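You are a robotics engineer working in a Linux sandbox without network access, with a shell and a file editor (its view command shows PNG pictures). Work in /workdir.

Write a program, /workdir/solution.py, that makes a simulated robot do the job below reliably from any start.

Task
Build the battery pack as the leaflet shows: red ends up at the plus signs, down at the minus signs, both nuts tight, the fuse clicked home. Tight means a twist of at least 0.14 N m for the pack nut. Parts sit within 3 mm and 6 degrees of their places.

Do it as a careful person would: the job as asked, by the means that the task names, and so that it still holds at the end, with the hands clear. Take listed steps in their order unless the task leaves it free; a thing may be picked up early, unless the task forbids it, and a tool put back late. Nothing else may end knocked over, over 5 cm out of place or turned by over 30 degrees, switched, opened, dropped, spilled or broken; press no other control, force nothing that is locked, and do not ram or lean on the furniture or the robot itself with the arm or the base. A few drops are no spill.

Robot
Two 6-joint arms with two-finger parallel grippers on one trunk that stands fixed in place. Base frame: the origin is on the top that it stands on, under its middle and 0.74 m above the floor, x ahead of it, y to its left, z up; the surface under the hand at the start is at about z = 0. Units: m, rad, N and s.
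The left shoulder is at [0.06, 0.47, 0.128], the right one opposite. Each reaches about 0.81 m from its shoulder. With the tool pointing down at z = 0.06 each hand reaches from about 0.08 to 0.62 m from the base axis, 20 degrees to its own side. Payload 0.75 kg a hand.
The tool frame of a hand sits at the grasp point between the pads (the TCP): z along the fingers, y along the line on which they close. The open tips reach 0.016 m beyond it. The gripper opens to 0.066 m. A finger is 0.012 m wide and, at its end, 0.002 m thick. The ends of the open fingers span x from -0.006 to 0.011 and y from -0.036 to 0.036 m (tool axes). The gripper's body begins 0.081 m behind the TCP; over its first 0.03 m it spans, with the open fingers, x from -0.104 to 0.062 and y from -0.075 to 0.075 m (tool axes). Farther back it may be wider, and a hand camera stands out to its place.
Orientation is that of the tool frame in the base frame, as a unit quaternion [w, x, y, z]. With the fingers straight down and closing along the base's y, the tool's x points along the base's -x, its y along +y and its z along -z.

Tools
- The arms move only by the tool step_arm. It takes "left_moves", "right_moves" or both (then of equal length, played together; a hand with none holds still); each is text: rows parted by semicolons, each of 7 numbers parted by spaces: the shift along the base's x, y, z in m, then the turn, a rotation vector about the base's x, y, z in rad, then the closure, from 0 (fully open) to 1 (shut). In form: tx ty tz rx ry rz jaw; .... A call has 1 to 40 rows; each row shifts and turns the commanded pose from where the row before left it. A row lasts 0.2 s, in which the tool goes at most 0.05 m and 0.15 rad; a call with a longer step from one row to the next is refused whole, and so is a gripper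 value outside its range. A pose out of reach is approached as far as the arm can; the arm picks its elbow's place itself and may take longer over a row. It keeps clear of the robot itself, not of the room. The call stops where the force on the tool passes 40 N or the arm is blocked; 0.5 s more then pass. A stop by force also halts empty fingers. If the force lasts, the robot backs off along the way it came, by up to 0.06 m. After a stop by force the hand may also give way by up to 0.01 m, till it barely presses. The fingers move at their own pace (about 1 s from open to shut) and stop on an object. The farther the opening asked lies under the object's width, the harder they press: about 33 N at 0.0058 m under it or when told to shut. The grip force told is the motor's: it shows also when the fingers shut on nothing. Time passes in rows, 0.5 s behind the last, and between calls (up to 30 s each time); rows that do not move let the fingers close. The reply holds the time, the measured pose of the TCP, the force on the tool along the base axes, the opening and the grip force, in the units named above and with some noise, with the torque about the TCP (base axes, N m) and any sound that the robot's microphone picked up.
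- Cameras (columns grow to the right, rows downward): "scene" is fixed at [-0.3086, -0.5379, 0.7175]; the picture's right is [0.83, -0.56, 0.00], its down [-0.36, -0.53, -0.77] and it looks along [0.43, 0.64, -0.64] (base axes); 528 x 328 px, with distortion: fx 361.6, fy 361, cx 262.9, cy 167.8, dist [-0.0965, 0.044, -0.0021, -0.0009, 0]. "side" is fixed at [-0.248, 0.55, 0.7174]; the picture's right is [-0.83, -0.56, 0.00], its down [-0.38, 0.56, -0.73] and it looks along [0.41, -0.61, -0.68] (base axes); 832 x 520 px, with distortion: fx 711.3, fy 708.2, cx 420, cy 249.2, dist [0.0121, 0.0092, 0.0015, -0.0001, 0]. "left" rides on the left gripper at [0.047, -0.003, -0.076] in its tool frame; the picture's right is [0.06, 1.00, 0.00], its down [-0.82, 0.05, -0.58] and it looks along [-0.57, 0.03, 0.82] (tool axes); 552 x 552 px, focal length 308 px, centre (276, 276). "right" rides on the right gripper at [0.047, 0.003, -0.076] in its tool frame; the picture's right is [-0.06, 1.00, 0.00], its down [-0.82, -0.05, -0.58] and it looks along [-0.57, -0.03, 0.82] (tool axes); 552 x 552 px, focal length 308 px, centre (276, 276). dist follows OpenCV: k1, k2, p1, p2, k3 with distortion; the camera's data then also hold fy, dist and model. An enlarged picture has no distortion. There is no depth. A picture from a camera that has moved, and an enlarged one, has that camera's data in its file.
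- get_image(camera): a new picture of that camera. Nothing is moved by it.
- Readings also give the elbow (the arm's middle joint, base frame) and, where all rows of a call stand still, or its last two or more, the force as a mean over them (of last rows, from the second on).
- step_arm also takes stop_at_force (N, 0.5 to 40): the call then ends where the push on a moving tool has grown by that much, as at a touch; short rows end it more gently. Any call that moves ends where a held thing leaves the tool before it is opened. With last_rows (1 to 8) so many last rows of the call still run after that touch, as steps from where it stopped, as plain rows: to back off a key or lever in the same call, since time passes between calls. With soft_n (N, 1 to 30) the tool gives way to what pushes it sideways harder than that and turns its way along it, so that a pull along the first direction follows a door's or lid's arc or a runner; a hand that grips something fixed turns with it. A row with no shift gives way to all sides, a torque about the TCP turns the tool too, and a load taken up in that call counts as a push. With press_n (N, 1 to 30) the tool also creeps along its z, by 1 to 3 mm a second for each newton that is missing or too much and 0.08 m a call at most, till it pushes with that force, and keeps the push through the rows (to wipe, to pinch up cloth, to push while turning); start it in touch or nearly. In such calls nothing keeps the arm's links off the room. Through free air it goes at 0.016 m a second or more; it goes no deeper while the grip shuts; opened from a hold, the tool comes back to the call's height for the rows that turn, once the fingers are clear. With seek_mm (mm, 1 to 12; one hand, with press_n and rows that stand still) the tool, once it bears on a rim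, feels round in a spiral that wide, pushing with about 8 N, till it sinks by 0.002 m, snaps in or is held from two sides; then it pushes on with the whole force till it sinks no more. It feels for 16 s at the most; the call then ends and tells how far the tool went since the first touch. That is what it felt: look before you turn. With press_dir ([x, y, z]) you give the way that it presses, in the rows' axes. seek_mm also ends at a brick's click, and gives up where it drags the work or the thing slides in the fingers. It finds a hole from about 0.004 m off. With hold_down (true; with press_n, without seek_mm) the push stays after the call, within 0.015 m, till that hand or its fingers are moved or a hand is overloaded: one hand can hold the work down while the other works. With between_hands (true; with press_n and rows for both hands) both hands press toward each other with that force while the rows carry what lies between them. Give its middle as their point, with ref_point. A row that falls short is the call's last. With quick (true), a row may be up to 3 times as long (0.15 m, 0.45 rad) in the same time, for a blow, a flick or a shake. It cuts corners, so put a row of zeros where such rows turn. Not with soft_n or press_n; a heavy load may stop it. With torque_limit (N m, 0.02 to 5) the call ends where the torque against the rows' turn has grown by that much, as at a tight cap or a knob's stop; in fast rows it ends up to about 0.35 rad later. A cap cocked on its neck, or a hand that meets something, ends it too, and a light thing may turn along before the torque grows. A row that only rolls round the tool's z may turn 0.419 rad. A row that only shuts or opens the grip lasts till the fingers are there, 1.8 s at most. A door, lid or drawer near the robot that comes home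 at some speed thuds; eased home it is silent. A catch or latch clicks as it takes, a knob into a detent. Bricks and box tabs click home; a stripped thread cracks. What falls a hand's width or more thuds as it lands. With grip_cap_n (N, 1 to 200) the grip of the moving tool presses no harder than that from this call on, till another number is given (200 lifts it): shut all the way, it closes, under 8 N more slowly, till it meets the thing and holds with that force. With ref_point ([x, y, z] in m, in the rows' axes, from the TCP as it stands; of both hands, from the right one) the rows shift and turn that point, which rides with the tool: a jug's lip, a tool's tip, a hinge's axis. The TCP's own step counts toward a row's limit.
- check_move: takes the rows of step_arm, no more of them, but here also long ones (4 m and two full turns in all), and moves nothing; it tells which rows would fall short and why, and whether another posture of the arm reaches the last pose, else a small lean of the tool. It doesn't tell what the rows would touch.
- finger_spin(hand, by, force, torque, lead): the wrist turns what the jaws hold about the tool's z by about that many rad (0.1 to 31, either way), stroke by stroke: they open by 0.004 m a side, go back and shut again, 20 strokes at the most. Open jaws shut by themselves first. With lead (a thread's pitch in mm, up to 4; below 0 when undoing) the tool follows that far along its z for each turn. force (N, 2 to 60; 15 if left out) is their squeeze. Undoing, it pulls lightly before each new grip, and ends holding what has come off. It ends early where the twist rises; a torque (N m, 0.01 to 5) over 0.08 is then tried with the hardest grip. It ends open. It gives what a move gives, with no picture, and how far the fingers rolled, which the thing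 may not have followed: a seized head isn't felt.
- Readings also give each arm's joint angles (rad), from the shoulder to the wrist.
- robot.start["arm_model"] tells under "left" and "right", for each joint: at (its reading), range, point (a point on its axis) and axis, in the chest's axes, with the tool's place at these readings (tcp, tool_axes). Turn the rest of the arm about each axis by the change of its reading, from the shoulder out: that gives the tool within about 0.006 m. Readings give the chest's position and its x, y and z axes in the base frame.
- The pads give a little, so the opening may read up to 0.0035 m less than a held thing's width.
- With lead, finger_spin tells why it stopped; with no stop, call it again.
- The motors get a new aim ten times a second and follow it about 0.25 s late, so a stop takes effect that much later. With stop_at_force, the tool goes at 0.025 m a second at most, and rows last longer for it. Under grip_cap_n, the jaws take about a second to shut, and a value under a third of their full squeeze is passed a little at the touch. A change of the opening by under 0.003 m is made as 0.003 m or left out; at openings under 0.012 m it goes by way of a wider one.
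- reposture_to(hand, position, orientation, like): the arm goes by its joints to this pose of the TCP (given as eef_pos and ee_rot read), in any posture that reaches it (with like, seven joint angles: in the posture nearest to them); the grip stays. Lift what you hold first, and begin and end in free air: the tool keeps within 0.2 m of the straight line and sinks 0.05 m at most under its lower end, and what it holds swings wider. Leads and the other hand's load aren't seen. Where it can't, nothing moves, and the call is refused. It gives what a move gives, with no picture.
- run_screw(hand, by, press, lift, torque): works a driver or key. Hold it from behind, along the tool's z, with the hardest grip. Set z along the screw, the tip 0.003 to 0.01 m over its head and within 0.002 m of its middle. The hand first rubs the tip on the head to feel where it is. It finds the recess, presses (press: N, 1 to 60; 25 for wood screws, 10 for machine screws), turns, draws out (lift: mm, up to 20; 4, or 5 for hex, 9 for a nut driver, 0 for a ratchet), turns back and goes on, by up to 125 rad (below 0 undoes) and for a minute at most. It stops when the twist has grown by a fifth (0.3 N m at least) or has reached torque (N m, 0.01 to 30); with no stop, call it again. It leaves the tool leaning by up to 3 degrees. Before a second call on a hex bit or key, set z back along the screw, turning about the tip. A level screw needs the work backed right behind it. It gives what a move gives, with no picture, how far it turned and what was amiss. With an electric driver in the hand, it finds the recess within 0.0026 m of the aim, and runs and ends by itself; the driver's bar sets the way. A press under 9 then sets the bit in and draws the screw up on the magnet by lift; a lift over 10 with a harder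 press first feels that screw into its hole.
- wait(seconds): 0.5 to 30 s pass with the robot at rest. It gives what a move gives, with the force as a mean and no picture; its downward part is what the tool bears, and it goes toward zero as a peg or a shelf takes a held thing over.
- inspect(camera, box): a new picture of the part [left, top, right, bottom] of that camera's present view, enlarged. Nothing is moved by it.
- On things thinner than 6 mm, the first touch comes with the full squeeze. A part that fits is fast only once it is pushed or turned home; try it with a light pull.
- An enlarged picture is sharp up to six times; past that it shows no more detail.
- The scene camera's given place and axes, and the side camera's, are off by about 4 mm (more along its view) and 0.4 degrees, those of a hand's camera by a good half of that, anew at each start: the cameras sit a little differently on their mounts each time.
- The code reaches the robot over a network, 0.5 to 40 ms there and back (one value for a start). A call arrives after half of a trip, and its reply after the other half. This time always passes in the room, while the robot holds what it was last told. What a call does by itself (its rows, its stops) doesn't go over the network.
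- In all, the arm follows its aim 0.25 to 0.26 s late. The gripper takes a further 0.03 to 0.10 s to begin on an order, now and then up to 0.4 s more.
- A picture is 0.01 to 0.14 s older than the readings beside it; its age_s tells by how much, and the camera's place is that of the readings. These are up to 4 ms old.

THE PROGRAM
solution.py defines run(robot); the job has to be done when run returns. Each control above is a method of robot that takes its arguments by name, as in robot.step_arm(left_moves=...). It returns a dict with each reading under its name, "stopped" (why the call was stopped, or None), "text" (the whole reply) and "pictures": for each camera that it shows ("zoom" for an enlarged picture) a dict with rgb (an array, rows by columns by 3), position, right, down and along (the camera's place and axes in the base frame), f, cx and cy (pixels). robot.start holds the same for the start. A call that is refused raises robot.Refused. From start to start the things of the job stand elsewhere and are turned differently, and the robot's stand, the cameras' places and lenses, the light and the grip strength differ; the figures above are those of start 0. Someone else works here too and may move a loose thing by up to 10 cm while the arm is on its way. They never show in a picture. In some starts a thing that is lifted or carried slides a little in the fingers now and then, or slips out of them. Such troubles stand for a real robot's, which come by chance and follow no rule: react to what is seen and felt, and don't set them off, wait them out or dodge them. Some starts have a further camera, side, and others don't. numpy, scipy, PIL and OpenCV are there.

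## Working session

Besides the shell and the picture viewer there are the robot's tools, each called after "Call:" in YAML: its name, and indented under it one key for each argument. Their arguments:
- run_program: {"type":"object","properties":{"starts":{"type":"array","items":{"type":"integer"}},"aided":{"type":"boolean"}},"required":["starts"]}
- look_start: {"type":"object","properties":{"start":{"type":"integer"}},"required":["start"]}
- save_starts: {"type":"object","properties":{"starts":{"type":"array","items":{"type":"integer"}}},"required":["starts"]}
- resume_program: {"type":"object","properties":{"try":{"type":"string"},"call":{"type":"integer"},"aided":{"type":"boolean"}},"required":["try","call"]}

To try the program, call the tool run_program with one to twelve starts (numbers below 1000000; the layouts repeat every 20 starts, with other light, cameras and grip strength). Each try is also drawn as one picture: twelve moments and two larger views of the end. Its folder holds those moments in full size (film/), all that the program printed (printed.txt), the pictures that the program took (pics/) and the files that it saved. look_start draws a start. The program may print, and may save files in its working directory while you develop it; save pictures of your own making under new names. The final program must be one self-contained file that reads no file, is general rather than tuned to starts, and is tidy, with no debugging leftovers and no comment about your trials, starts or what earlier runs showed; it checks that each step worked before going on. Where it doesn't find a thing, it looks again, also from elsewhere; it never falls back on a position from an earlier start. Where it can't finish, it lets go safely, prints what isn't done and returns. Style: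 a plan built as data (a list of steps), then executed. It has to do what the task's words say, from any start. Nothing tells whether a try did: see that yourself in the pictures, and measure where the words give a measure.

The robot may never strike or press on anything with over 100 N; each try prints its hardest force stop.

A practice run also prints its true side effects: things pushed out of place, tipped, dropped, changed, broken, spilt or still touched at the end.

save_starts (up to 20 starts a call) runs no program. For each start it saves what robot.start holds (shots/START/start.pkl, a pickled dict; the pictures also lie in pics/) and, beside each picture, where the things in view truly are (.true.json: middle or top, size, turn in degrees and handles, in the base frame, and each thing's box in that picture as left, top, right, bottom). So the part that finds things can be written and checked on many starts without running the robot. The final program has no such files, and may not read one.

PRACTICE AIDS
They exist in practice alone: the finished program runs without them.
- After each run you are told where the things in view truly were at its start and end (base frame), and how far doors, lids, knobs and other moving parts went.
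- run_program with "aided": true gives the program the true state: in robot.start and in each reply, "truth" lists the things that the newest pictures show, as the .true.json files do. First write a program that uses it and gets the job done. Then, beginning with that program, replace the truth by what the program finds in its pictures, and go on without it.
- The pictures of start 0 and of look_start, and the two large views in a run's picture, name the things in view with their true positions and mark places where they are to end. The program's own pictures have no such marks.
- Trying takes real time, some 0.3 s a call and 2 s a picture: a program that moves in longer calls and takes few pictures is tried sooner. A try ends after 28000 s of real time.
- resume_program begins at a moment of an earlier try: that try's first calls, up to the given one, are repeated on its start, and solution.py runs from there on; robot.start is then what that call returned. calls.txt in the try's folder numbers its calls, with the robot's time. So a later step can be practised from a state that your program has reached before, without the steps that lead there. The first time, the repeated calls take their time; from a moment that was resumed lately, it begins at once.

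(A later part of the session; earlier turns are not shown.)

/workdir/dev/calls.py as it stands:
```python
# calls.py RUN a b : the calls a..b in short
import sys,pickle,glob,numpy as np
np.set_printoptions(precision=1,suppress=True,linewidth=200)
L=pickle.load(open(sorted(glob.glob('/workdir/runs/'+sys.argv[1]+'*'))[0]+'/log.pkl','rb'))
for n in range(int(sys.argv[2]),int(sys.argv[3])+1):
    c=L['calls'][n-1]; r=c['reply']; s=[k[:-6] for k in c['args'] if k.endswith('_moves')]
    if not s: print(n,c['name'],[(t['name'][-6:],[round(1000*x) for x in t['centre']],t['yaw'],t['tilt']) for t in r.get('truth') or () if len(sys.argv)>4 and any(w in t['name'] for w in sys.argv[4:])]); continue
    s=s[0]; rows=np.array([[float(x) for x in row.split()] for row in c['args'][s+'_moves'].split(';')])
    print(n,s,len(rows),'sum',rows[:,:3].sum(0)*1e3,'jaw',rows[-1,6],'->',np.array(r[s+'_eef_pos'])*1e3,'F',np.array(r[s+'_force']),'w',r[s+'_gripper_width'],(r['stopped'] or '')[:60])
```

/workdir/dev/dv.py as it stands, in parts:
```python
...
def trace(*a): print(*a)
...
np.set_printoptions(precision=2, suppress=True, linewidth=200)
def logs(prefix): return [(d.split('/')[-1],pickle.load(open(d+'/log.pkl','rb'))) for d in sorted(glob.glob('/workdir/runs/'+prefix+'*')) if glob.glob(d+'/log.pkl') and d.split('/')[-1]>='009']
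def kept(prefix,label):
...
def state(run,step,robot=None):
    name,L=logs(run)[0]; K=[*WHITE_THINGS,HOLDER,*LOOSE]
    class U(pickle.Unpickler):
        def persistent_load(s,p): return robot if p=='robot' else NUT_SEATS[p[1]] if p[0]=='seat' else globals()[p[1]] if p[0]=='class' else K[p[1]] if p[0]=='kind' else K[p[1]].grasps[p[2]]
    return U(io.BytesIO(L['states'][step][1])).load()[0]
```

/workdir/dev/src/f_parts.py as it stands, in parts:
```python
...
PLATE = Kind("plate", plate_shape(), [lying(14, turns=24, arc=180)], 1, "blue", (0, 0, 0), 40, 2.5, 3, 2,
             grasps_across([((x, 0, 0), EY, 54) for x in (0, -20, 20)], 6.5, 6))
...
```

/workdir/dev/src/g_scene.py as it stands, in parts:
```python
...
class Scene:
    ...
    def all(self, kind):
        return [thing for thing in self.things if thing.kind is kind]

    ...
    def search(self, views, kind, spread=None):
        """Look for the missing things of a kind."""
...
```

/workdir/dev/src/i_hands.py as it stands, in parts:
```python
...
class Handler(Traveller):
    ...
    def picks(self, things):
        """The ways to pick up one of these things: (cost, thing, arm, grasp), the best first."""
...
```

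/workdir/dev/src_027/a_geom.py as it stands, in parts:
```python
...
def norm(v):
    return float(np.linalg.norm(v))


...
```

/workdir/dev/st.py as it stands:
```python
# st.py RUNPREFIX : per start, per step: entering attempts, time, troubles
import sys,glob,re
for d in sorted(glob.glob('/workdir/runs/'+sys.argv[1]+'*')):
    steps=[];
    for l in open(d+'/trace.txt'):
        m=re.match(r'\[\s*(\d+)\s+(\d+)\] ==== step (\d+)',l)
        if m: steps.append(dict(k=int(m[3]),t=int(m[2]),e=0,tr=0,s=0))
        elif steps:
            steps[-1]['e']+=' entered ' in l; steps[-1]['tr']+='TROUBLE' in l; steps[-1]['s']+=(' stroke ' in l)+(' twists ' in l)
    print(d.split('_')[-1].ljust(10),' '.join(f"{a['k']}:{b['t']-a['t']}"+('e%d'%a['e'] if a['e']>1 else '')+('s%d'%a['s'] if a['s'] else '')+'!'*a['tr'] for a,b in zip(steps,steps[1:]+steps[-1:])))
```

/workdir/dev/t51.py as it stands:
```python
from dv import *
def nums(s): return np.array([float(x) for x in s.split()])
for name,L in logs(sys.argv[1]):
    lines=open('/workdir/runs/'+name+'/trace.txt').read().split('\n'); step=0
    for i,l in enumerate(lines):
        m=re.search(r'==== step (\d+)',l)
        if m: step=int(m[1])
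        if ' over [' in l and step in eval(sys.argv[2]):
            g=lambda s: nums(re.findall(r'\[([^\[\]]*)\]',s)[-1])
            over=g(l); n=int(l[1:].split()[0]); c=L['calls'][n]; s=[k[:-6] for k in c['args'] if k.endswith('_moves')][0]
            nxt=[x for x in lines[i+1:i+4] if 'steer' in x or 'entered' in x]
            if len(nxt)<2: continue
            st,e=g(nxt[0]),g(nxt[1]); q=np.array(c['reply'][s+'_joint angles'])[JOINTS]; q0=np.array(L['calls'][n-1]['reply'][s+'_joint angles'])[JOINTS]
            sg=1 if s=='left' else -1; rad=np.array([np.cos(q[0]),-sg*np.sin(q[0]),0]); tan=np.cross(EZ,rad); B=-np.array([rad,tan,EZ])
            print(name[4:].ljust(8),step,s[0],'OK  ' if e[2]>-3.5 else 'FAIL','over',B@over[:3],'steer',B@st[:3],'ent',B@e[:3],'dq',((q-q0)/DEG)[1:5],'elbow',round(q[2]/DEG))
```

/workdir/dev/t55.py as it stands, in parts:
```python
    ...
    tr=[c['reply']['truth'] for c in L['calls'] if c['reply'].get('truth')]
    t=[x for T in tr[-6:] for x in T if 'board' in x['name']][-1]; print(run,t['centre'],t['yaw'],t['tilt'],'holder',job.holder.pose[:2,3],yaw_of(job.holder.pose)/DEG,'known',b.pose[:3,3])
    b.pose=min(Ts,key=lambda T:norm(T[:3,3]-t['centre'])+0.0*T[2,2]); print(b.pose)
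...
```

Call:
run_program:
  starts: [4,13,17]
  aided: true

```text
start 4: the program ran to its end; ended at 1276 s after 752 calls; force stops 0; side effects: none; picture: runs/028_start4/film.png
truly, at the start (base frame, m): cell holder middle [0.257, 0.055, 0.047], turned 136.0 degrees; pack cell middle [0.288, 0.347, 0.033], turned -153.0 degrees; pack cell middle [0.239, 0.216, 0.037], turned -123.0 degrees; pack cell middle [0.181, 0.192, 0.037], turned 159.0 degrees; pack cell middle [0.316, 0.288, 0.037], turned -51.0 degrees; pack cell middle [0.303, 0.232, 0.037], turned -77.0 degrees; pack cell middle [0.246, 0.157, 0.033], turned -131.0 degrees; contact plate middle [0.294, -0.154, 0.009], turned -94.0 degrees; protection board middle [0.218, -0.09, 0.018], turned -28.0 degrees; blade fuse middle [0.159, -0.195, 0.014], turned -94.0 degrees; pack nut middle [0.124, -0.041, 0.007], turned 53.0 degrees; pack nut middle [0.146, -0.141, 0.011], turned -117.0 degrees; lid tray middle [0.234, -0.15, 0.008], turned -94.0 degrees; battery pack leaflet middle [0.481, 0.142, 0.133], turned -92.0 degrees; cell tray middle [0.246, 0.253, 0.009], turned -95.0 degrees
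truly, at the end (base frame, m): cell holder middle [0.264, 0.029, 0.047], turned 142.0 degrees; pack cell middle [0.252, 0.053, 0.041], turned 63.0 degrees; pack cell middle [0.238, 0.034, 0.041], turned -50.0 degrees; pack cell middle [0.275, 0.005, 0.041], turned 14.0 degrees; pack cell middle [0.29, 0.024, 0.041], turned -104.0 degrees; pack cell middle [0.271, 0.039, 0.041], turned -22.0 degrees; pack cell middle [0.256, 0.02, 0.041], turned 100.0 degrees; contact plate middle [0.263, 0.029, 0.074], turned 142.0 degrees; protection board middle [0.263, 0.029, 0.085], turned 142.0 degrees; blade fuse middle [0.269, 0.036, 0.094], turned 142.0 degrees; pack nut middle [0.305, -0.003, 0.089], turned 84.0 degrees; pack nut middle [0.223, 0.061, 0.088], turned -22.0 degrees; cell tray middle [0.246, 0.253, 0.009], turned -95.0 degrees; lid tray middle [0.234, -0.151, 0.008], turned -94.0 degrees; battery pack leaflet middle [0.481, 0.142, 0.133], turned -92.0 degrees
The pack is built.

start 13: the program ran to its end; ended at 1772 s after 1104 calls; force stops 0; side effects: none; picture: runs/028_start13/film.png
truly, at the start (base frame, m): cell holder middle [0.323, 0.061, 0.047], turned 8.0 degrees; pack cell middle [0.297, 0.317, 0.037], turned 113.0 degrees; pack cell middle [0.285, 0.27, 0.037], turned -51.0 degrees; pack cell middle [0.263, 0.204, 0.037], turned -92.0 degrees; pack cell middle [0.342, 0.324, 0.037], turned 137.0 degrees; pack cell middle [0.234, 0.297, 0.037], turned 120.0 degrees; pack cell middle [0.365, 0.193, 0.037], turned -40.0 degrees; contact plate middle [0.35, -0.141, 0.009], turned -91.0 degrees; protection board middle [0.299, -0.067, 0.016], turned -161.0 degrees; blade fuse middle [0.217, -0.189, 0.014], turned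 -91.0 degrees; pack nut middle [0.217, -0.06, 0.011], turned 105.0 degrees; pack nut middle [0.218, -0.134, 0.011], turned -91.0 degrees; lid tray middle [0.29, -0.14, 0.008], turned -91.0 degrees; battery pack leaflet middle [0.541, 0.09, 0.133], turned -87.0 degrees; cell tray middle [0.299, 0.253, 0.009], turned -92.0 degrees
truly, at the end (base frame, m): cell holder middle [0.226, 0.01, 0.047], turned -24.0 degrees; pack cell middle [0.2, 0.009, 0.041], turned 76.0 degrees; pack cell middle [0.253, 0.011, 0.041], turned -149.0 degrees; pack cell middle [0.231, 0.021, 0.041], turned 153.0 degrees; pack cell middle [0.243, -0.011, 0.041], turned 9.0 degrees; pack cell middle [0.221, -0.001, 0.041], turned 93.0 degrees; pack cell middle [0.209, 0.031, 0.041], turned -167.0 degrees; contact plate middle [0.227, 0.01, 0.074], turned -25.0 degrees; protection board middle [0.227, 0.01, 0.085], turned -24.0 degrees; blade fuse middle [0.223, 0.002, 0.094], turned 156.0 degrees; pack nut middle [0.274, -0.011, 0.088], turned 132.0 degrees; pack nut middle [0.179, 0.032, 0.089], turned -176.0 degrees; cell tray middle [0.299, 0.253, 0.009], turned -92.0 degrees; lid tray middle [0.283, -0.164, 0.008], turned -86.0 degrees
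Trouble while trying to put in a cell: the cell slipped out of the fingers.
Trouble while trying to push in the fuse: the fuse is not where it was.
The pack is built.

start 17: the program ran to its end; ended at 1350 s after 809 calls; force stops 0; side effects: none; picture: runs/028_start17/film.png
truly, at the start (base frame, m): cell holder middle [0.213, 0.014, 0.047], turned -18.0 degrees; pack cell middle [0.204, 0.228, 0.037], turned -179.0 degrees; pack cell middle [0.149, 0.292, 0.033], turned 0.0 degrees; pack cell middle [0.18, 0.14, 0.037], turned -162.0 degrees; pack cell middle [0.15, 0.187, 0.033], turned -116.0 degrees; pack cell middle [0.275, 0.205, 0.037], turned -90.0 degrees; pack cell middle [0.327, 0.112, 0.033], turned -164.0 degrees; contact plate middle [0.3, -0.19, 0.009], turned -90.0 degrees; protection board middle [0.258, -0.29, 0.012], turned 23.0 degrees; blade fuse middle [0.168, -0.24, 0.014], turned -90.0 degrees; pack nut middle [0.168, -0.135, 0.011], turned -90.0 degrees; pack nut middle [0.121, -0.189, 0.007], turned 50.0 degrees; battery pack leaflet middle [0.485, 0.097, 0.133], turned -87.0 degrees; cell tray middle [0.24, 0.205, 0.009], turned -90.0 degrees; lid tray middle [0.24, -0.19, 0.008], turned -90.0 degrees
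truly, at the end (base frame, m): cell holder middle [0.218, 0.015, 0.047], turned -28.0 degrees; pack cell middle [0.191, 0.016, 0.041], turned 74.0 degrees; pack cell middle [0.233, -0.007, 0.041], turned 75.0 degrees; pack cell middle [0.224, 0.025, 0.041], turned -70.0 degrees; pack cell middle [0.245, 0.014, 0.041], turned -46.0 degrees; pack cell middle [0.212, 0.004, 0.041], turned -177.0 degrees; pack cell middle [0.203, 0.037, 0.041], turned 2.0 degrees; contact plate middle [0.219, 0.015, 0.074], turned 152.0 degrees; protection board middle [0.219, 0.015, 0.085], turned -28.0 degrees; blade fuse middle [0.214, 0.007, 0.094], turned 152.0 degrees; pack nut middle [0.172, 0.039, 0.089], turned 37.0 degrees; pack nut middle [0.264, -0.01, 0.089], turned 166.0 degrees; lid tray middle [0.24, -0.19, 0.008], turned -90.0 degrees; cell tray middle [0.24, 0.205, 0.009], turned -90.0 degrees; battery pack leaflet middle [0.485, 0.097, 0.133], turned -87.0 degrees
Trouble while trying to put on the contact plate: no plate can be picked up.
The pack is built.
```

```bash
cd /workdir/dev; python st.py 028; grep -h "stroke\|step 1[1-9]\|TROUBLE\|twists\|twosome" ../runs/028_start4/trace.txt | awk '/step 11/{p=1} p' | sed "s/'ck nut', //g; s/'holder', //" | cut -c1-210
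```

```text
start13    0:47 1:15 2:42 3:42 4:85 5:130e4 6:135! 7:48 8:40 9:49 10:76 11:47 12:72s6 13:54 14:75s6 15:201s14 16:200s13 17:308s19 18:102! 19:4 20:0
start17    0:48 1:14 2:0 3:67 4:84 5:110e2 6:113e3 7:40 8:42 9:74! 10:50 11:43 12:64s6 13:48 14:81s6 15:188s13 16:184s11 17:40s1 18:55 19:5 20:0
start4     0:47 1:15 2:42 3:41 4:77 5:78 6:79 7:41 8:40 9:74 10:48 11:44 12:71s6 13:45 14:74s6 15:173s13 16:144s8 17:87s4 18:51 19:5 20:0
[308   582] ==== step 11 put on a nut
[339   626] ==== step 12 run a nut down
[349   650]   stroke 4.706 None 4.198 [([245, 21, 47], 164.0, 0), ([295, 7, 93], 108.0, 0), ([146, -141, 11], -117.0, 0)]
[352   657]   stroke 4.708 None 4.285 [([246, 21, 47], 164.0, 0), ([296, 7, 92], -161.0, 0), ([146, -141, 11], -117.0, 0)]
[356   666]   stroke 4.697 None 3.492 [([246, 22, 47], 164.0, 0), ([296, 7, 92], -68.0, 0), ([146, -141, 11], -117.0, 0)]
[360   675]   stroke 4.701 None 3.234 [([247, 23, 47], 162.0, 0), ([297, 7, 91], 24.0, 0), ([146, -141, 11], -117.0, 0)]
[365   685]   stroke 4.701 None 2.449 [([248, 22, 47], 161.0, 0), ([298, 5, 91], 118.0, 0), ([146, -141, 11], -117.0, 0)]
[369   693]   stroke 4.698 None 1.637 [([250, 22, 47], 160.0, 0), ([299, 4, 90], -150.0, 0), ([146, -141, 11], -117.0, 0)]
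[372   697] ==== step 13 put on a nut
[401   742] ==== step 14 run a nut down
[411   762]   stroke 4.618 None 4.157 [([250, 22, 47], 160.0, 0), ([298, 4, 90], -150.0, 0), ([201, 40, 93], -58.0, 0)]
[414   772]   stroke 4.614 None 3.777 [([249, 22, 47], 160.0, 0), ([298, 4, 90], -150.0, 0), ([200, 39, 92], 39.0, 0)]
[419   782]   stroke 4.609 None 2.828 [([249, 22, 47], 160.0, 0), ([298, 4, 90], -150.0, 0), ([200, 39, 92], 136.0, 0)]
[425   792]   stroke 4.608 None 1.807 [([249, 21, 47], 161.0, 0), ([298, 4, 90], -149.0, 0), ([200, 38, 91], -128.0, 0)]
[430   804]   stroke 4.599 None 1.51 [([249, 21, 47], 161.0, 0), ([298, 4, 90], -150.0, 0), ([200, 38, 91], -31.0, 0)]
[434   813]   stroke 4.591 None 1.039 [([249, 20, 47], 161.0, 0), ([298, 4, 90], -149.0, 0), ([200, 37, 90], 67.0, 0)]
[437   816] ==== step 15 tighten the second nut
[437   816]   twosome 2.0 0.025 left [72.41 21.92 83.98 -0.14 73.91 -6.39] [44.29 34.69 80.83 58.43 73.19 70.21]
[458   856]   stroke 2.0 None 1.727 [([249, 20, 47], 162.0, 0), ([299, 4, 90], -149.0, 0), ([200, 36, 90], -46.0, 0)]
[462   863]   stroke 2.0 None 1.494 [([249, 19, 47], 163.0, 0), ([299, 4, 90], -149.0, 0), ([200, 35, 90], -161.0, 0)]
[468   871]   stroke 2.0 None 1.066 [([250, 18, 47], 164.0, 0), ([300, 4, 90], -149.0, 0), ([200, 32, 89], 86.0, 0)]
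[472   877]   stroke 2.0 None 0.775 [([250, 17, 47], 165.0, 0), ([300, 4, 90], -149.0, 0), ([199, 30, 89], -29.0, 0)]
[477   885]   stroke 2.0 None 0.944 [([250, 16, 47], 167.0, 0), ([300, 3, 90], -149.0, 0), ([199, 28, 89], -143.0, 0)]
[481   893]   stroke 2.0 None 0.195 [([250, 15, 47], 167.0, 0), ([300, 3, 90], -150.0, 0), ([199, 27, 89], 104.0, 0)]
[489   905]   stroke 0.481 stopped in row 4 (left hand): the torque grew by the amount asked; the 0.408 [([249, 15, 47], 167.0, 0), ([300, 3, 90], -150.0, 0), ([199, 27, 89], 87.0, 0)]
[498   917]   twists [0.11] [([250, 15, 47], 167.0, 0), ([300, 3, 90], -150.0, 0), ([199, 27, 89], 55.0, 0)]
[508   928]   twists [0.11 0.16] [([250, 15, 47], 166.0, 0), ([301, 3, 90], -150.0, 0), ([199, 27, 88], 34.0, 0)]
[519   941]   twists [0.11 0.16 0.17] [([252, 18, 47], 163.0, 0), ([301, 2, 90], -150.0, 0), ([202, 33, 88], 23.0, 0)]
[526   949]   twists [0.11 0.16 0.17 0.19] [([253, 20, 47], 161.0, 0), ([302, 2, 90], -151.0, 0), ([204, 37, 88], 14.0, 0)]
[537   962]   twists [0.11 0.16 0.17 0.19 0.18] [([255, 22, 47], 157.0, 0), ([303, 2, 90], -151.0, 0), ([207, 42, 88], 2.0, 0)]
[548   974]   twists [0.11 0.16 0.17 0.19 0.18 0.22] [([257, 25, 47], 153.0, 0), ([303, 2, 90], -151.0, 0), ([210, 48, 88], -7.0, 0)]
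[554   989] ==== step 16 tighten the first nut
[554   989]   twosome 2.0 0.025 right [ 63.32  37.84  57.15  -0.37  84.74 -44.73] [ 91.56  11.93 120.25 -75.95  50.15 -61.24]
[577  1025]   stroke 2.0 None 2.27 [([257, 25, 47], 153.0, 0), ([303, 1, 90], 96.0, 0), ([211, 48, 88], -7.0, 0)]
[583  1034]   stroke 2.0 None 2.133 [([257, 24, 47], 152.0, 0), ([303, 0, 90], -19.0, 0), ([211, 49, 88], -8.0, 0)]
[593  1052]   stroke 1.545 stopped in row 8 (right hand): the torque grew by the amount asked; th 1.347 [([258, 25, 47], 153.0, 0), ([304, 2, 89], -108.0, 0), ([211, 49, 88], -7.0, 0)]
[602  1064]   twists [0.08] [([258, 25, 47], 153.0, 0), ([304, 1, 89], -143.0, 0), ([212, 49, 88], -8.0, 0)]
[615  1079]   twists [0.08 0.11] [([258, 25, 47], 152.0, 0), ([304, 0, 89], -178.0, 0), ([212, 49, 88], -8.0, 0)]
[627  1093]   twists [0.08 0.11 0.13] [([258, 25, 47], 152.0, 0), ([304, 1, 89], 148.0, 0), ([212, 49, 88], -8.0, 0)]
[640  1108]   twists [0.08 0.11 0.13 0.14] [([258, 25, 47], 152.0, 0), ([304, 1, 89], 116.0, 0), ([212, 49, 88], -8.0, 0)]
[651  1121]   twists [0.08 0.11 0.13 0.14 0.2 ] [([257, 24, 47], 150.0, 0), ([303, -2, 89], 86.0, 0), ([212, 50, 89], -10.0, 0)]
[657  1133] ==== step 17 see that the second nut is still tight
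[657  1133]   twosome 2.0 0.025 left [ 70.73  20.73  86.25  -0.47  73.11 -19.24] [44.06 28.62 92.24 63.99 61.96 69.77]
[677  1168]   twists [0.14] [([260, 26, 47], 148.0, 0), ([304, -1, 89], 86.0, 0), ([216, 53, 89], -13.0, 0)]
[689  1183]   twists [0.14 0.13] [([262, 28, 47], 145.0, 0), ([305, -2, 89], 85.0, 0), ([219, 58, 88], -16.0, 0)]
[702  1198]   twists [0.14 0.13 0.18] [([264, 30, 47], 142.0, 0), ([305, -2, 89], 84.0, 0), ([222, 62, 88], -20.0, 0)]
[711  1208]   twists [0.14 0.13 0.18 0.25] [([264, 30, 47], 142.0, 0), ([305, -2, 89], 84.0, 0), ([222, 62, 88], -21.0, 0)]
[717  1220] ==== step 18 push in the fuse
[751  1271] ==== step 19 take the hands away
```

```bash
cd /workdir/dev; cat > t57.py <<'E'
# t57.py RUN name : when a thing moved by more than 3 mm (aided runs)
from dv import *
for name,L in logs(sys.argv[1]):
    last=None
    for n,c in enumerate(L['calls'],1):
        for t in c['reply'].get('truth') or ():
            if sys.argv[2] in t['name']:
                p=np.array(t['centre'])
                if last is None or norm(p-last)>0.003: print(name,n,p*1e3,t['yaw'],t['tilt']); last=p
E
python t57.py 028_start13 "lid tray"; grep -h "step\|TROUBLE\|pick\|aside\|holder to" ../runs/028_start13/trace.txt | grep -v ">>" | cut -c1-120
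```

```text
028_start13 1 [ 290. -140.    8.] -91.0 0
028_start13 587 [ 289. -143.    8.] -90.0 0
028_start13 618 [ 288. -146.    8.] -90.0 0
028_start13 634 [ 287. -149.    8.] -89.0 0
028_start13 679 [ 286. -152.    8.] -89.0 0
028_start13 856 [ 286. -155.    8.] -89.0 0
028_start13 920 [ 285. -158.    8.] -88.0 0
028_start13 965 [ 284. -161.    8.] -87.0 0
028_start13 1028 [ 283. -164.    8.] -87.0 0
[  0     0] ==== step 0 calibrate the arms
[ 18    47] ==== step 1 find the parts
[ 27    62] ==== step 2 set the holder
[ 27    62] holder to [250.  20.] -21.755 from [325.5   62.35] 8.245
[ 27    62] pick holder left [325.5   62.35   0.08] yaw -171.755
[ 40   104] ==== step 3 put in a cell
[ 40   104] pick cell left [266.18 203.76  35.51] yaw 135.093
[ 66   146] ==== step 4 put in a cell
[ 66   146] pick cell left [370.98 192.4   34.35] yaw 135.003
[107   231] ==== step 5 put in a cell
[107   231] pick cell left [293.99 270.53  34.36] yaw 134.938
[186   361] ==== step 6 put in a cell
[186   361] pick cell left [240.01 297.77  34.1 ] yaw 135.001
[194   380] TROUBLE the cell slipped out of the fingers
[209   410] pick cell left [237.46 298.89  35.02] yaw 150.002
[258   496] ==== step 7 put in a cell
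[258   496] pick cell left [301.79 319.47  34.43] yaw 150.002
[287   544] ==== step 8 put in a cell
[287   544] pick cell left [349.27 324.41  35.28] yaw 150.011
[312   584] ==== step 9 put on the contact plate
[312   584] pick plate right [ 351.19 -139.36   13.14] yaw -90.782
[344   633] ==== step 10 put on the board
[344   633] pick board right [302.71 -65.59   9.59] yaw -71.83
[352   648] aside board [ 140.  -100.     3.2]
[357   660] pick board right [140.3  -99.95   2.59] yaw -98.131
[392   709] ==== step 11 put on a nut
[392   709] pick nut right [ 219.94 -133.06   15.57] yaw -120.018
[423   756] ==== step 12 run a nut down
[454   828] ==== step 13 put on a nut
[454   828] pick nut right [219.69 -62.98  12.93] yaw 90.118
[483   882] ==== step 14 run a nut down
[519   957] ==== step 15 tighten the second nut
[655  1158] ==== step 16 tighten the first nut
[794  1358] ==== step 17 see that the second nut is still tight
[1037  1666] ==== step 18 push in the fuse
[1037  1666] pick fuse right [ 219.07 -188.23   23.91] yaw -90.821
[1039  1670] TROUBLE the fuse is not where it was
[1051  1688] holder to [230.  10.] -24.802 from [249.98  -5.6 ] -54.802
[1051  1688] pick holder left [249.98  -5.6    0.22] yaw 125.198
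[1072  1721] pick fuse right [ 215.2  -217.19   23.81] yaw -86.235
[1103  1768] ==== step 19 take the hands away
[1104  1772] ==== step 20 end
```

```bash
cd /workdir/dev; cat > t58.py <<'E'
# t58.py RUN : twists with the nuts' angles relative to the holder
import re,sys,glob
for d in sorted(glob.glob('/workdir/runs/'+sys.argv[1]+'*')):
    print(d[14:],end=''); s=open(d+'/trace.txt').read(); s=re.sub(r'\n (?=[ \-\d])',' ',s); T=[]
    for l in s.split('\n'):
        if 'twosome' in l: print('\n  ',' '.join(l.split()[l.split().index('twosome')+1:][:3]),end=': ')
        if '   twist ' in l: T.append(float(l.split(' T ')[1].split()[0]))
        if '] ' in l and (' twists ' in l or (' stroke ' in l and 'stopped' in l)):
            ts=re.findall(r"\('([a-z ]+)', \[(-?\d+), (-?\d+), (-?\d+)\], (-?[\d.]+)",l)
            if len(ts)==3:
                h=float(ts[0][4]); rel=[round((float(t[4])-h+180)%360-180) for t in ts[1:]]
                print((re.search(r'twists \[([^\]]*)\]',l)[1].split()[-1]+f'/{len(T)}' if 'twists' in l else 'stop'),f'h{h:.0f}',*rel,end=' | '); T=[]
    print()
E
python t58.py 028_start1; grep "   twist \|twists" ../runs/028_start13/trace.txt | awk -F'[][ ]+' '$2>815 && $2<880' | cut -c1-110
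```

```text
028_start13
   2.0 0.025 right: stop h-29 -95 -91 | 0.09/7 h-30 -122 -90 | 0.13/7 h-30 -147 -90 | 0.14/7 h-32 -165 -88 | 0.16/7 h-33 -173 -87 | 0.15/7 h-33 -180 -87 | 0.19/7 h-35 175 -85 | 0.18/7 h-36 170 -84 | 0.2/5 h-37 166 -83 | 
   2.0 0.025 left: stop h-35 166 87 | 0.07/7 h-35 166 52 | 0.09/7 h-35 166 20 | 0.1/7 h-36 166 -9 | 0.11/7 h-38 167 -37 | 0.13/7 h-38 167 -67 | 0.15/7 h-39 167 -97 | 0.16/7 h-40 168 -127 | 0.2/7 h-41 167 -155 | 
   2.0 0.025 right: 0.15/7 h-41 166 -154 | 0.13/7 h-42 166 -153 | 0.14/7 h-42 165 -153 | 0.15/7 h-43 165 -153 | 0.09/7 h-43 164 -153 | 0.1/7 h-44 163 -153 | 0.08/7 h-45 163 -152 | 0.11/7 h-45 162 -153 | 0.07/7 h-45 161 -153 | 0.1/7 h-47 161 -152 | 0.1/7 h-48 161 -152 | 0.1/7 h-49 161 -152 | 0.1/7 h-49 159 -153 | 0.09/7 h-51 159 -152 | 0.09/7 h-51 158 -153 | 0.08/7 h-52 158 -152 | 0.1/7 h-53 158 -152 | 0.08/7 h-54 158 -151 | 0.23/3 h-55 157 -151 | 
028_start17
   2.0 0.025 right: stop h-10 -113 -84 | 0.11/7 h-11 -112 -112 | 0.16/7 h-13 -110 -134 | 0.14/7 h-16 -107 -143 | 0.18/7 h-19 -103 -154 | 0.15/7 h-23 -99 -160 | 0.17/7 h-25 -97 -166 | 0.21/4 h-27 -95 -169 | 
   2.0 0.025 left: stop h-25 -70 -168 | 0.07/7 h-25 -100 -168 | 0.1/7 h-26 -128 -167 | 0.11/7 h-26 -158 -167 | 0.14/7 h-26 173 -167 | 0.13/7 h-27 142 -166 | 0.16/7 h-27 112 -166 | 0.2/7 h-28 84 -165 | 0.22/5 h-29 65 -165 | 
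   2.0 0.025 right: 0.24/5 h-28 65 -166 | 
[816  1394]    twist -12.75 lag 1.212 T 0.236 strayed 0.298 0.019 32.9
[817  1395]   twists [0.15] [('holder', [255, 0, 47], -41.0, 0), ('ck nut', [294, -34, 88], 125.0, 0), ('ck nu
[820  1398]    twist -42.614 lag 1.246 T 0.125 strayed 0.098 0.019 32.8
[821  1399]    twist -37.311 lag 1.1 T 0.124 strayed 0.273 0.019 33.2
[822  1400]    twist -32.078 lag 1.023 T 0.113 strayed 0.365 0.019 33.0
[823  1402]    twist -26.282 lag 0.384 T -0.016 strayed 0.505 0.019 32.7
[824  1403]    twist -21.164 lag 0.422 T 0.005 strayed 0.68 0.018 32.5
[825  1404]    twist -16.597 lag 1.012 T 0.165 strayed 0.702 0.018 33.1
[826  1406]    twist -11.374 lag 0.945 T 0.205 strayed 0.887 0.019 32.7
[827  1408]   twists [0.15 0.13] [('holder', [255, 0, 47], -42.0, 0), ('ck nut', [294, -34, 88], 124.0, 0), ('
[833  1414]    twist -41.002 lag 0.973 T 0.213 strayed 0.5 0.019 32.8
[834  1415]    twist -35.577 lag 0.704 T 0.092 strayed 0.32 0.019 33.1
[835  1416]    twist -30.414 lag 0.698 T 0.116 strayed 0.524 0.019 32.8
[836  1418]    twist -25.066 lag 0.507 T 0.008 strayed 0.841 0.019 33.1
[837  1419]    twist -19.695 lag 0.292 T 0.044 strayed 0.883 0.018 32.8
[838  1420]    twist -15.076 lag 0.83 T 0.145 strayed 1.04 0.018 33.4
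[839  1422]    twist -10.386 lag 1.296 T 0.219 strayed 1.118 0.019 32.7
[840  1423]   twists [0.15 0.13 0.14] [('holder', [255, 0, 47], -42.0, 0), ('ck nut', [293, -35, 88], 123.0, 0
[843  1426]    twist -39.817 lag 0.874 T 0.163 strayed 0.156 0.019 33.5
[844  1427]    twist -34.875 lag 1.089 T 0.178 strayed 0.304 0.019 32.7
[845  1428]    twist -29.474 lag 0.844 T 0.058 strayed 0.521 0.019 32.6
[846  1430]    twist -23.805 lag 0.332 T -0.015 strayed 0.634 0.019 32.9
[847  1431]    twist -18.885 lag 0.568 T 0.048 strayed 0.888 0.018 33.0
[848  1432]    twist -14.061 lag 0.901 T 0.237 strayed 0.932 0.018 32.6
[849  1434]    twist -9.201 lag 1.198 T 0.155 strayed 1.096 0.019 33.4
[850  1436]   twists [0.15 0.13 0.14 0.15] [('holder', [255, 0, 47], -43.0, 0), ('ck nut', [293, -36, 88], 122
[853  1438]    twist -38.89 lag 1.235 T 0.154 strayed 0.142 0.019 32.3
[854  1440]    twist -33.097 lag 0.598 T 0.066 strayed 0.29 0.019 32.7
[855  1441]    twist -27.76 lag 0.418 T 0.016 strayed 0.198 0.019 32.7
[856  1442]    twist -22.404 lag 0.219 T -0.074 strayed 0.374 0.019 33.3
[857  1444]    twist -17.058 lag 0.029 T 0.003 strayed 0.483 0.018 33.2
[858  1445]    twist -12.462 lag 0.589 T 0.117 strayed 0.575 0.018 33.3
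[859  1447]    twist -7.306 lag 0.59 T 0.155 strayed 0.854 0.019 33.2
[860  1448]   twists [0.15 0.13 0.14 0.15 0.09] [('holder', [255, 0, 47], -43.0, 0), ('ck nut', [292, -36, 88]
[866  1454]    twist -38.383 lag 1.336 T 0.14 strayed 0.191 0.018 32.4
[867  1456]    twist -32.775 lag 0.884 T 0.119 strayed 0.214 0.019 33.6
[868  1457]    twist -27.228 lag 0.494 T 0.05 strayed 0.321 0.019 32.9
[869  1458]    twist -21.767 lag 0.19 T 0.017 strayed 0.494 0.019 33.1
[870  1460]    twist -16.48 lag 0.059 T -0.032 strayed 0.414 0.018 33.4
[871  1461]    twist -11.775 lag 0.511 T 0.098 strayed 0.504 0.018 33.3
[872  1462]    twist -7.206 lag 1.099 T 0.192 strayed 0.433 0.019 33.2
[873  1464]   twists [0.15 0.13 0.14 0.15 0.09 0.1 ] [('holder', [254, -1, 47], -44.0, 0), ('ck nut', [291, -3
[879  1470]    twist -36.617 lag 0.947 T 0.124 strayed 0.094 0.019 32.4
```

```bash
cd /workdir/dev; cat > t59.py <<'E'
import re,sys,glob,numpy as np
np.set_printoptions(precision=3,suppress=True,linewidth=200)
for d in sorted(glob.glob('/workdir/runs/02[678]*')):
    s=open(d+'/trace.txt').read(); G=[]; 
    for l in s.split('\n'):
        if '==== step' in l: G.append([])
        if '   twist ' in l: w=l.split(']')[1].split(); G[-1].append([float(w[1]),float(w[3]),float(w[5]),float(w[8])])
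    out=[]
    for g in G:
        if len(g)>20:
            g=np.array(g); p=np.polyfit(g[:,1],g[:,2],1); r=g[:,2]-np.polyval(p,g[:,1]); out.append(f'n{len(g)} k{p[0]:.2f} c{p[1]:.2f} sd{r.std():.3f} top{np.sort(g[:,2])[-5:].round(2)}')
    if out: print(d[14:],' | '.join(out))
s=open('/workdir/runs/027_start19/trace.txt').read().split('\n')
g=np.array([[float(x) for x in (l.split(']')[1].split()[k] for k in (1,3,5))] for l in s if '   twist ' in l]); print('free',g[:150].mean(0),g[:150].std(0), g[:147].reshape(-1,7,3).mean(0).T)
E
python t59.py
```

```text
026_start0 n31 k0.16 c-0.01 sd0.031 top[0.2  0.2  0.22 0.23 0.24]
026_start1 n84 k0.14 c0.02 sd0.037 top[0.23 0.23 0.24 0.24 0.25]
026_start15 n33 k0.16 c-0.10 sd0.031 top[0.17 0.17 0.18 0.18 0.25]
026_start5 n38 k0.17 c-0.00 sd0.034 top[0.21 0.22 0.26 0.26 0.28]
026_start6 n31 k0.15 c-0.02 sd0.033 top[0.19 0.2  0.2  0.2  0.22]
026_start7 n35 k0.17 c-0.03 sd0.034 top[0.22 0.22 0.23 0.24 0.24]
026_start9 n38 k0.13 c-0.00 sd0.031 top[0.18 0.18 0.2  0.21 0.24]
027_start16 n35 k0.16 c-0.00 sd0.036 top[0.16 0.18 0.18 0.18 0.26]
027_start19 n252 k-0.02 c0.03 sd0.036 top[0.13 0.14 0.14 0.15 0.19]
027_start2 n35 k0.10 c0.03 sd0.047 top[0.16 0.18 0.18 0.19 0.24]
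027_start8 n25 k0.16 c-0.03 sd0.025 top[0.18 0.18 0.2  0.21 0.24]
028_start13 n54 k0.14 c-0.02 sd0.032 top[0.2  0.22 0.22 0.23 0.25] | n56 k0.11 c0.05 sd0.042 top[0.18 0.18 0.19 0.2  0.23] | n129 k0.19 c-0.06 sd0.048 top[0.22 0.23 0.24 0.24 0.25]
028_start17 n46 k0.17 c-0.06 sd0.044 top[0.2  0.22 0.22 0.23 0.24] | n54 k0.16 c-0.02 sd0.033 top[0.2  0.21 0.21 0.23 0.26]
028_start4 n38 k0.16 c-0.02 sd0.037 top[0.22 0.22 0.22 0.24 0.24] | n35 k0.15 c-0.03 sd0.031 top[0.16 0.17 0.17 0.19 0.24] | n24 k0.20 c0.02 sd0.039 top[0.2  0.2  0.22 0.26 0.28]
free [39.233  0.209  0.014] [35.825  0.151  0.022] [[24.803 29.918 35.062 40.179 45.352 50.565 55.728]
 [ 0.167  0.209  0.222  0.261  0.245  0.188  0.182]
 [ 0.012  0.012  0.019  0.018  0.011  0.013  0.01 ]]
```

```bash
cd /workdir/dev; cat > t60.py <<'E'
import re,sys,glob,numpy as np
np.set_printoptions(precision=2,suppress=True,linewidth=250)
X=[];Y=[]
for d in sorted(glob.glob('/workdir/runs/028*')+glob.glob('/workdir/runs/026*')):
    s=open(d+'/trace.txt').read(); G=[[]]; out=[]
    for l in s.split('\n'):
        if '==== step' in l and out and out[-1]!='|': out.append('|')
        if '   twist ' in l: w=l.split(']')[1].split(); G[-1].append([float(w[3]),float(w[5])])
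        if ' twists ' in l:
            g=np.array(G[-1]); G.append([]); c=g-g.mean(0); X+=list(c[:,0]); Y+=list(c[:,1])
            e=g[:,1].mean()+0.5*(0.17*c[:,0]+c[:,1]); out.append('%.0f/%.0f'%(100*e.max(),100*np.convolve(g[:,1],np.ones(3)/3,'valid').max()))
    if out: print(d[14:],*out)
X,Y=np.array(X),np.array(Y); k=X@Y/(X@X); print(k,np.std(Y-k*X)*np.sqrt(7/6))
E
python t60.py
```

```text
026_start0 25/21 | 12/11 13/12 18/16 21/20 23/20 |
026_start1 18/15 17/18 23/21 | 11/11 17/15 20/18 20/19 21/19 19/19 21/19 23/18 20/19 22/18 26/19 23/16 |
026_start10 15/15 19/19 24/24 | 14/12 18/18 25/22 |
026_start15 24/21 | 10/8 12/12 16/14 16/16 22/20 |
026_start5 24/23 | 11/11 14/12 18/17 21/17 22/20 29/26 |
026_start6 21/21 | 11/9 12/10 16/16 20/18 23/21 |
026_start7 19/19 23/21 | 12/12 15/12 18/15 21/20 24/21 25/22 |
026_start9 15/12 21/20 23/22 | 10/8 12/12 16/13 16/14 19/19 23/20 |
028_start13 10/9 15/13 16/14 19/16 21/15 21/19 23/18 21/20 | 8/7 9/9 13/10 12/11 16/13 16/15 16/16 21/20 | 20/15 16/12 22/14 18/15 17/9 18/10 13/8 17/11 11/7 13/10 14/10 15/10 17/10 14/9 13/9 11/8 18/10 16/8 25/23 |
028_start17 12/11 19/16 16/14 18/18 18/15 19/17 23/21 | 9/7 11/10 12/11 14/14 13/13 17/16 23/20 23/22 | 25/24 |
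028_start4 13/11 16/16 21/17 21/19 19/18 23/22 | 10/8 13/11 15/13 15/14 21/20 | 19/14 18/13 15/18 27/25 |
0.15266747487829702 0.03541145646881877
```

```bash
cd /workdir/dev; tail -qn1 ../runs/028*/trace.txt ../runs/027_start{2,16}/trace.txt; ls -ld --time-style=full-iso ../runs/028* ../runs/027_start{19,3} | cut -c24-; uptime; python t51.py 028 'range(20)' | grep -c OK;  python t51.py 028 'range(20)' | grep FAIL | cut -c1-170
```

```text
[1104  1772] real 6082.648 cpu 234.596
[809  1350] real 4113.134 cpu 212.877
[752  1276] real 4026.171 cpu 205.567
[623  1059] real 2577.773 cpu 182.118
[653  1142] real 2602.351 cpu 197.353
t 4096 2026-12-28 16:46:46.861146779 +0000 ../runs/027_start19
t 4096 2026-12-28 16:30:28.481107257 +0000 ../runs/027_start3
t 4096 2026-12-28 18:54:10.345455541 +0000 ../runs/028_start13
t 4096 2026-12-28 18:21:29.485376331 +0000 ../runs/028_start17
t 4096 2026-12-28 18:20:00.373372731 +0000 ../runs/028_start4
 18:56:45 up  9:26,  0 users,  load average: 0.00, 0.00, 0.00
37
start13  5 r FAIL over [-0.18  0.07 -0.09] steer [-0.64  0.09  1.72] ent [1.17 0.1  7.18] dq [-0.06  0.8   0.06 -0.69] elbow 55
start13  5 r FAIL over [0.12 0.2  0.74] steer [-0.64  0.56  1.75] ent [0.61 0.64 7.51] dq [ 0.    1.03  0.11 -0.86] elbow 57
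start13  5 r FAIL over [0.21 0.17 0.1 ] steer [0.23 0.55 2.02] ent [ 2.17 -2.18  7.38] dq [-0.29  1.26  0.06 -1.32] elbow 58
start17  5 r FAIL over [ 0.02 -0.08 -0.83] steer [ 0.25 -0.01  2.24] ent [2.24 0.11 8.22] dq [-0.29  0.97  0.06 -1.09] elbow 64
start17  6 r FAIL over [ 0.26 -0.06 -0.62] steer [ 0.37 -0.02  2.26] ent [1.89 0.26 8.13] dq [ 0.11  0.4   0.   -0.52] elbow 72
start17  6 r FAIL over [-0.3  -0.36  0.7 ] steer [ 0.73 -0.06  2.51] ent [1.58 0.12 8.3 ] dq [-0.23  0.97  0.   -1.43] elbow 74
```

```bash
cd /workdir/dev; grep -v "steer\| try" ../runs/028_start17/trace.txt | awk '/step 9/{p=1} /step 10/{p=0} p' | cut -c1-170 | head -20; cat > t61.py <<'E'
from dv import *
job=state('028_start17',9); p=job.scene.all(PLATE)[0]; print(p.sure,p.pose,[ (str(t),t.sure) for t in job.scene.things if not t.sure]); print(len(job.picks([p])))
name,L=logs('028_start4')[0]; import collections; print(collections.Counter(c['name'] for c in L['calls']))
E
python t61.py
```

```text
[279   518] ==== step 9 put on the contact plate
[279   518] TROUBLE no plate can be picked up
[294   549]   sight holder 0.855 319 moved [-4.09  0.57 -0.03  0.04  0.07  0.12] [217.31  11.43   0.27]
[295   549]   sight plate 0.051 13 moved [ -7.85   0.13 -10.44   0.11  -0.11  -3.06] [209.35  11.58  68.14]
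[295   549] pick plate right [ 302.12 -195.53   11.74] yaw -89.892
[298   557]   sight plate 0.985 338 moved [-0.74  0.14  0.31  0.3  -1.33  0.19] [ 301.39 -195.38   12.05]
[303   565]   closed on plate right 0.053 [ 0.11  0.24 -0.45  0.06  0.48 -0.23]
[306   574]   in hand plate 0.978 308 off [ 1.    0.06 -0.74  0.16  0.02  0.01] 0.053
[307   574]   sight holder 0.714 105 moved [-0.42 -0.26 -0.6   0.05  0.1   0.03] [216.89  11.17  -0.33]
[308   574]   guide 0.719 46 [ 0.03 -0.09 -0.01  0.    0.    0.04]
[310   577]   in hand plate 0.971 306 off [ 0.03 -0.04 -0.05  0.1   0.01 -0.03] 0.053
[311   577]   sight holder 0.835 96 moved [ 1.2  -0.18 -0.37 -0.06  0.03  0.07] [218.09  10.99  -0.7 ]
[312   577]   guide 0.859 55 [-0.03 -0.05 -0.03 -0.    0.   -0.03]
[312   577]   views differ [ 1.19 -0.04 -0.39 -0.06  0.03  0.01]
[317   584]   over [-0.04 -0.26 -1.18  0.14 -0.13 -0.03]
[319   586]   entered [-0.49 -0.53 -0.62 -0.11  0.02 -0.1 ]
[320   588]   down 0.0 [-0.4  -0.26 -0.74 -0.08  0.02  0.1 ]
[321   588]   in hand plate 0.997 301 off [-0.01  0.01  0.01  0.   -0.01  0.07] 0.053
[321   588]   held at [-0.03  0.47  0.76  0.09 -0.   -0.13]
[325   592]   sight holder 1.0 80 moved [-0.58 -0.24  0.22  0.04 -0.01 -0.16] [217.52  10.75  -0.48]
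True [[ 0.    1.    0.03  0.3 ]
 [-1.    0.   -0.   -0.2 ]
 [-0.   -0.03  1.    0.01]
 [ 0.    0.    0.    1.  ]] []
0
Counter({'step_arm': 600, 'inspect': 143, 'get_image': 9})
```

```bash
cd /workdir/dev; python calls.py 028_start13 191 194 | cut -c1-200; echo; python calls.py 027_start3 98 103| cut -c1-200; echo;  python calls.py 027_start19 31 34| cut -c1-200; echo; grep -n "left the tool" ../runs/026_start7/trace.txt | head -2 | cut -c1-100; grep "TROUBLE" ../runs/026_start10/trace.txt; grep -l "left the tool" ../runs/0[012]*/trace.txt | tr '\n' ' '
```

```text
191 left 7 sum [  0.   -0.1 -16.7] jaw 0.5758 -> [237.  297.7  74.5] F [ 1.1 -1.9  4.5] w 0.0279 
192 left 3 sum [ 0.2 -0.9  1.6] jaw 0.5758 -> [237.4 297.1  73. ] F [ 1.  -3.2  1.9] w 0.0279 
193 left 1 sum [0. 0. 0.] jaw 1.0 -> [237.4 297.3  72.4] F [ 2.9 -3.   6.6] w 0.0169 
194 left 5 sum [ 3.1 -2.  37.3] jaw 1.0 -> [238.3 297.4 103.6] F [-2.2  0.3  0. ] w 0.0 stopped in row 5 (left hand): the held thing left the tool; 

98 inspect []
99 left 5 sum [ -0.4  -0.6 -31.5] jaw 0.5758 -> [265.8 175.7  94.7] F [ 1.  -1.7  4. ] w 0.0283 
100 left 7 sum [ -0.9  -0.6 -17. ] jaw 0.5758 -> [265.2 175.9  77.7] F [ 0.8 -0.3  3.2] w 0.0283 
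101 left 3 sum [1.5 0.1 4.3] jaw 0.5758 -> [264.9 176.1  76.6] F [ 2.6 -3.6  1.7] w 0.0283 
102 left 1 sum [0. 0. 0.] jaw 1.0 -> [264.8 175.8  76.5] F [ 2.7 -3.7  5.1] w 0.0168 
103 left 5 sum [-0.  -2.6 40.6] jaw 1.0 -> [262.7 175.  106.4] F [ 0.8 -0.1 -0.1] w 0.0 stopped in row 5 (left hand): the held thing left the tool; 

31 right 3 sum [1.1 1.5 7.6] jaw 0.0 -> [272.7 -62.6  31.9] F [2.9 5.7 0.5] w 0.0659 
32 right 1 sum [0. 0. 0.] jaw 1.0 -> [272.5 -62.7  31.9] F [2.5 4.6 0. ] w 0.0519 
33 right 5 sum [ 0.8  2.7 43.3] jaw 1.0 -> [272.9 -63.   61.4] F [ 0.4 -0.7 -6.1] w 0.0519 
34 right 6 sum [ -6.2  43.5 -26.6] jaw 1.0 -> [268.6 -17.   53. ] F [2.6 3.9 0.3] w 0.0 stopped in row 6 (right hand): the held thing left the tool;

211:[256   525]    >> step_arm stopped in row 10 (right hand): the held thing left the tool; the com
212:[256   525] TROUBLE a move was stopped: stopped in row 10 (right hand): the held thing left the 
[303   559] TROUBLE the plate does not go in
[315   587] TROUBLE the plate is not seen in the fingers
../runs/015_start6/trace.txt ../runs/020_start2/trace.txt ../runs/026_start10/trace.txt ../runs/026_start5/trace.txt ../runs/026_start7/trace.txt ../runs/027_start11/trace.txt ../runs/027_start12/trace.txt ../runs/027_start17/trace.txt ../runs/027_start19/trace.txt ../runs/027_start3/trace.txt ../runs/027_start4/trace.txt ../runs/027_start8/trace.txt ../runs/028_start13/trace.txt 
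```

```bash
cd /workdir/runs; for d in 02[4-8]*; do awk -v d=$d '/==== step/{s=$0; sub(/.*==== step /,"",s)} / closed on /{k=0} / in hand /{k++; n=split($0,a,"[][]"); split(a[4],v," "); m=sqrt(v[1]^2+v[2]^2+v[3]^2); r=sqrt(v[4]^2+v[5]^2+v[6]^2); if((m>2.5||r>5)) print d, substr(s,1,2), "look", k, $0}' $d/trace.txt; done | cut -c1-150 | head -50
```

```text
026_start0 5  look 1 [128   308]   in hand cell 0.832 79 off [-1.23 -0.16  3.63  0.45 -0.73  0.  ] 0.017
026_start15 13 look 1 [428   835]   in hand nut 0.493 36 off [  5.49   0.18  -5.5   -0.06 -18.95  -0.03] 0.019
026_start15 13 look 2 [444   864]   in hand nut 1.0 51 off [-5.31 -0.06  4.93  0.22 23.04  0.03] 0.019
026_start6 11 look 2 [302   559]   in hand nut 0.776 38 off [-0.52  0.01 -0.81 -0.16 11.13  0.01] 0.018
026_start7 5  look 1 [117   272]   in hand cell 0.851 80 off [-2.39  0.45 -0.68 -0.52 -3.33  0.  ] 0.017
026_start7 9  look 2 [295   597]   in hand plate 0.971 302 off [ 0.04  0.02  3.67  0.29 -0.2   0.03] 0.053
026_start7 10 look 1 [309   626]   in hand board 0.713 169 off [ 0.3   0.01  4.03 -0.36 -0.32  0.06] 0.029
027_start11 8  look 1 [231   450]   in hand cell 0.877 93 off [-0.26 -0.15  9.51  0.43 -0.28  0.01] 0.017
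027_start11 11 look 3 [344   608]   in hand nut 0.981 52 off [-0.64  0.07 -0.32  0.17 11.68 -0.04] 0.019
027_start11 11 look 5 [361   624]   in hand nut 0.941 48 off [-0.5  -0.01  0.09  0.22  5.59 -0.13] 0.019
027_start11 11 look 10 [407   674]   in hand nut 0.959 47 off [-0.37  0.   -0.33 -0.09  7.3   0.08] 0.018
027_start12 11 look 3 [361   643]   in hand nut 0.961 49 off [-0.52 -0.08 -0.03  0.11  5.02  0.01] 0.019
027_start13 9  look 1 [241   493]   in hand plate 0.997 330 off [-0.5  -0.06  3.18  0.33  0.23  0.01] 0.053
027_start16 4  look 1 [ 90   207]   in hand cell 0.726 69 off [-1.08 -0.15  2.67  0.36 -0.23 -0.  ] 0.017
027_start2 6  look 1 [167   359]   in hand cell 0.926 88 off [-0.55 -0.29  2.68  0.27 -0.04  0.  ] 0.017
027_start2 11 look 1 [311   566]   in hand nut 0.98 48 off [ 0.24 -0.12 -0.82 -0.24  6.68  0.  ] 0.018
027_start3 5  look 7 [285   565]   in hand cell 0.83 88 off [ 2.9  -0.35  1.49  0.71  5.05 -0.17] 0.017
027_start3 5  look 9 [301   585]   in hand cell 0.796 86 off [ 2.32  0.4  -0.85 -0.75  4.54  0.29] 0.017
027_start3 5  look 11 [315   603]   in hand cell 0.83 93 off [ 3.42  0.23 -0.94 -0.38  7.73  0.18] 0.017
027_start3 11 look 3 [646  1084]   in hand nut 0.939 46 off [-0.55 -0.03 -0.46 -0.17 10.77  0.01] 0.018
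027_start3 11 look 5 [669  1109]   in hand nut 1.0 49 off [-0.75 -0.04  0.38 -0.13  6.06  0.07] 0.018
027_start3 13 look 1 [762  1296]   in hand nut 0.917 44 off [ 0.24  0.14  0.63  0.47  5.92 -0.01] 0.018
027_start3 13 look 5 [801  1340]   in hand nut 0.979 47 off [-0.33 -0.04 -0.15 -0.38  5.02  0.17] 0.018
027_start3 13 look 9 [847  1389]   in hand nut 1.0 48 off [-0.67 -0.03  0.13 -0.02  7.71 -0.01] 0.018
027_start4 11 look 1 [325   608]   in hand nut 0.98 48 off [-1.34  0.02  2.96  0.18  0.09 -0.  ] 0.018
028_start13 8  look 1 [296   565]   in hand cell 0.84 79 off [-0.09  0.1   2.54  0.1  -0.06  0.  ] 0.017
028_start17 13 look 1 [427   772]   in hand nut 0.863 44 off [-0.31  0.07  0.64 -0.05  5.18  0.01] 0.019
028_start4 11 look 1 [319   604]   in hand nut 0.755 37 off [-2.16  0.03  1.7  -0.05 -0.8   0.  ] 0.018
```

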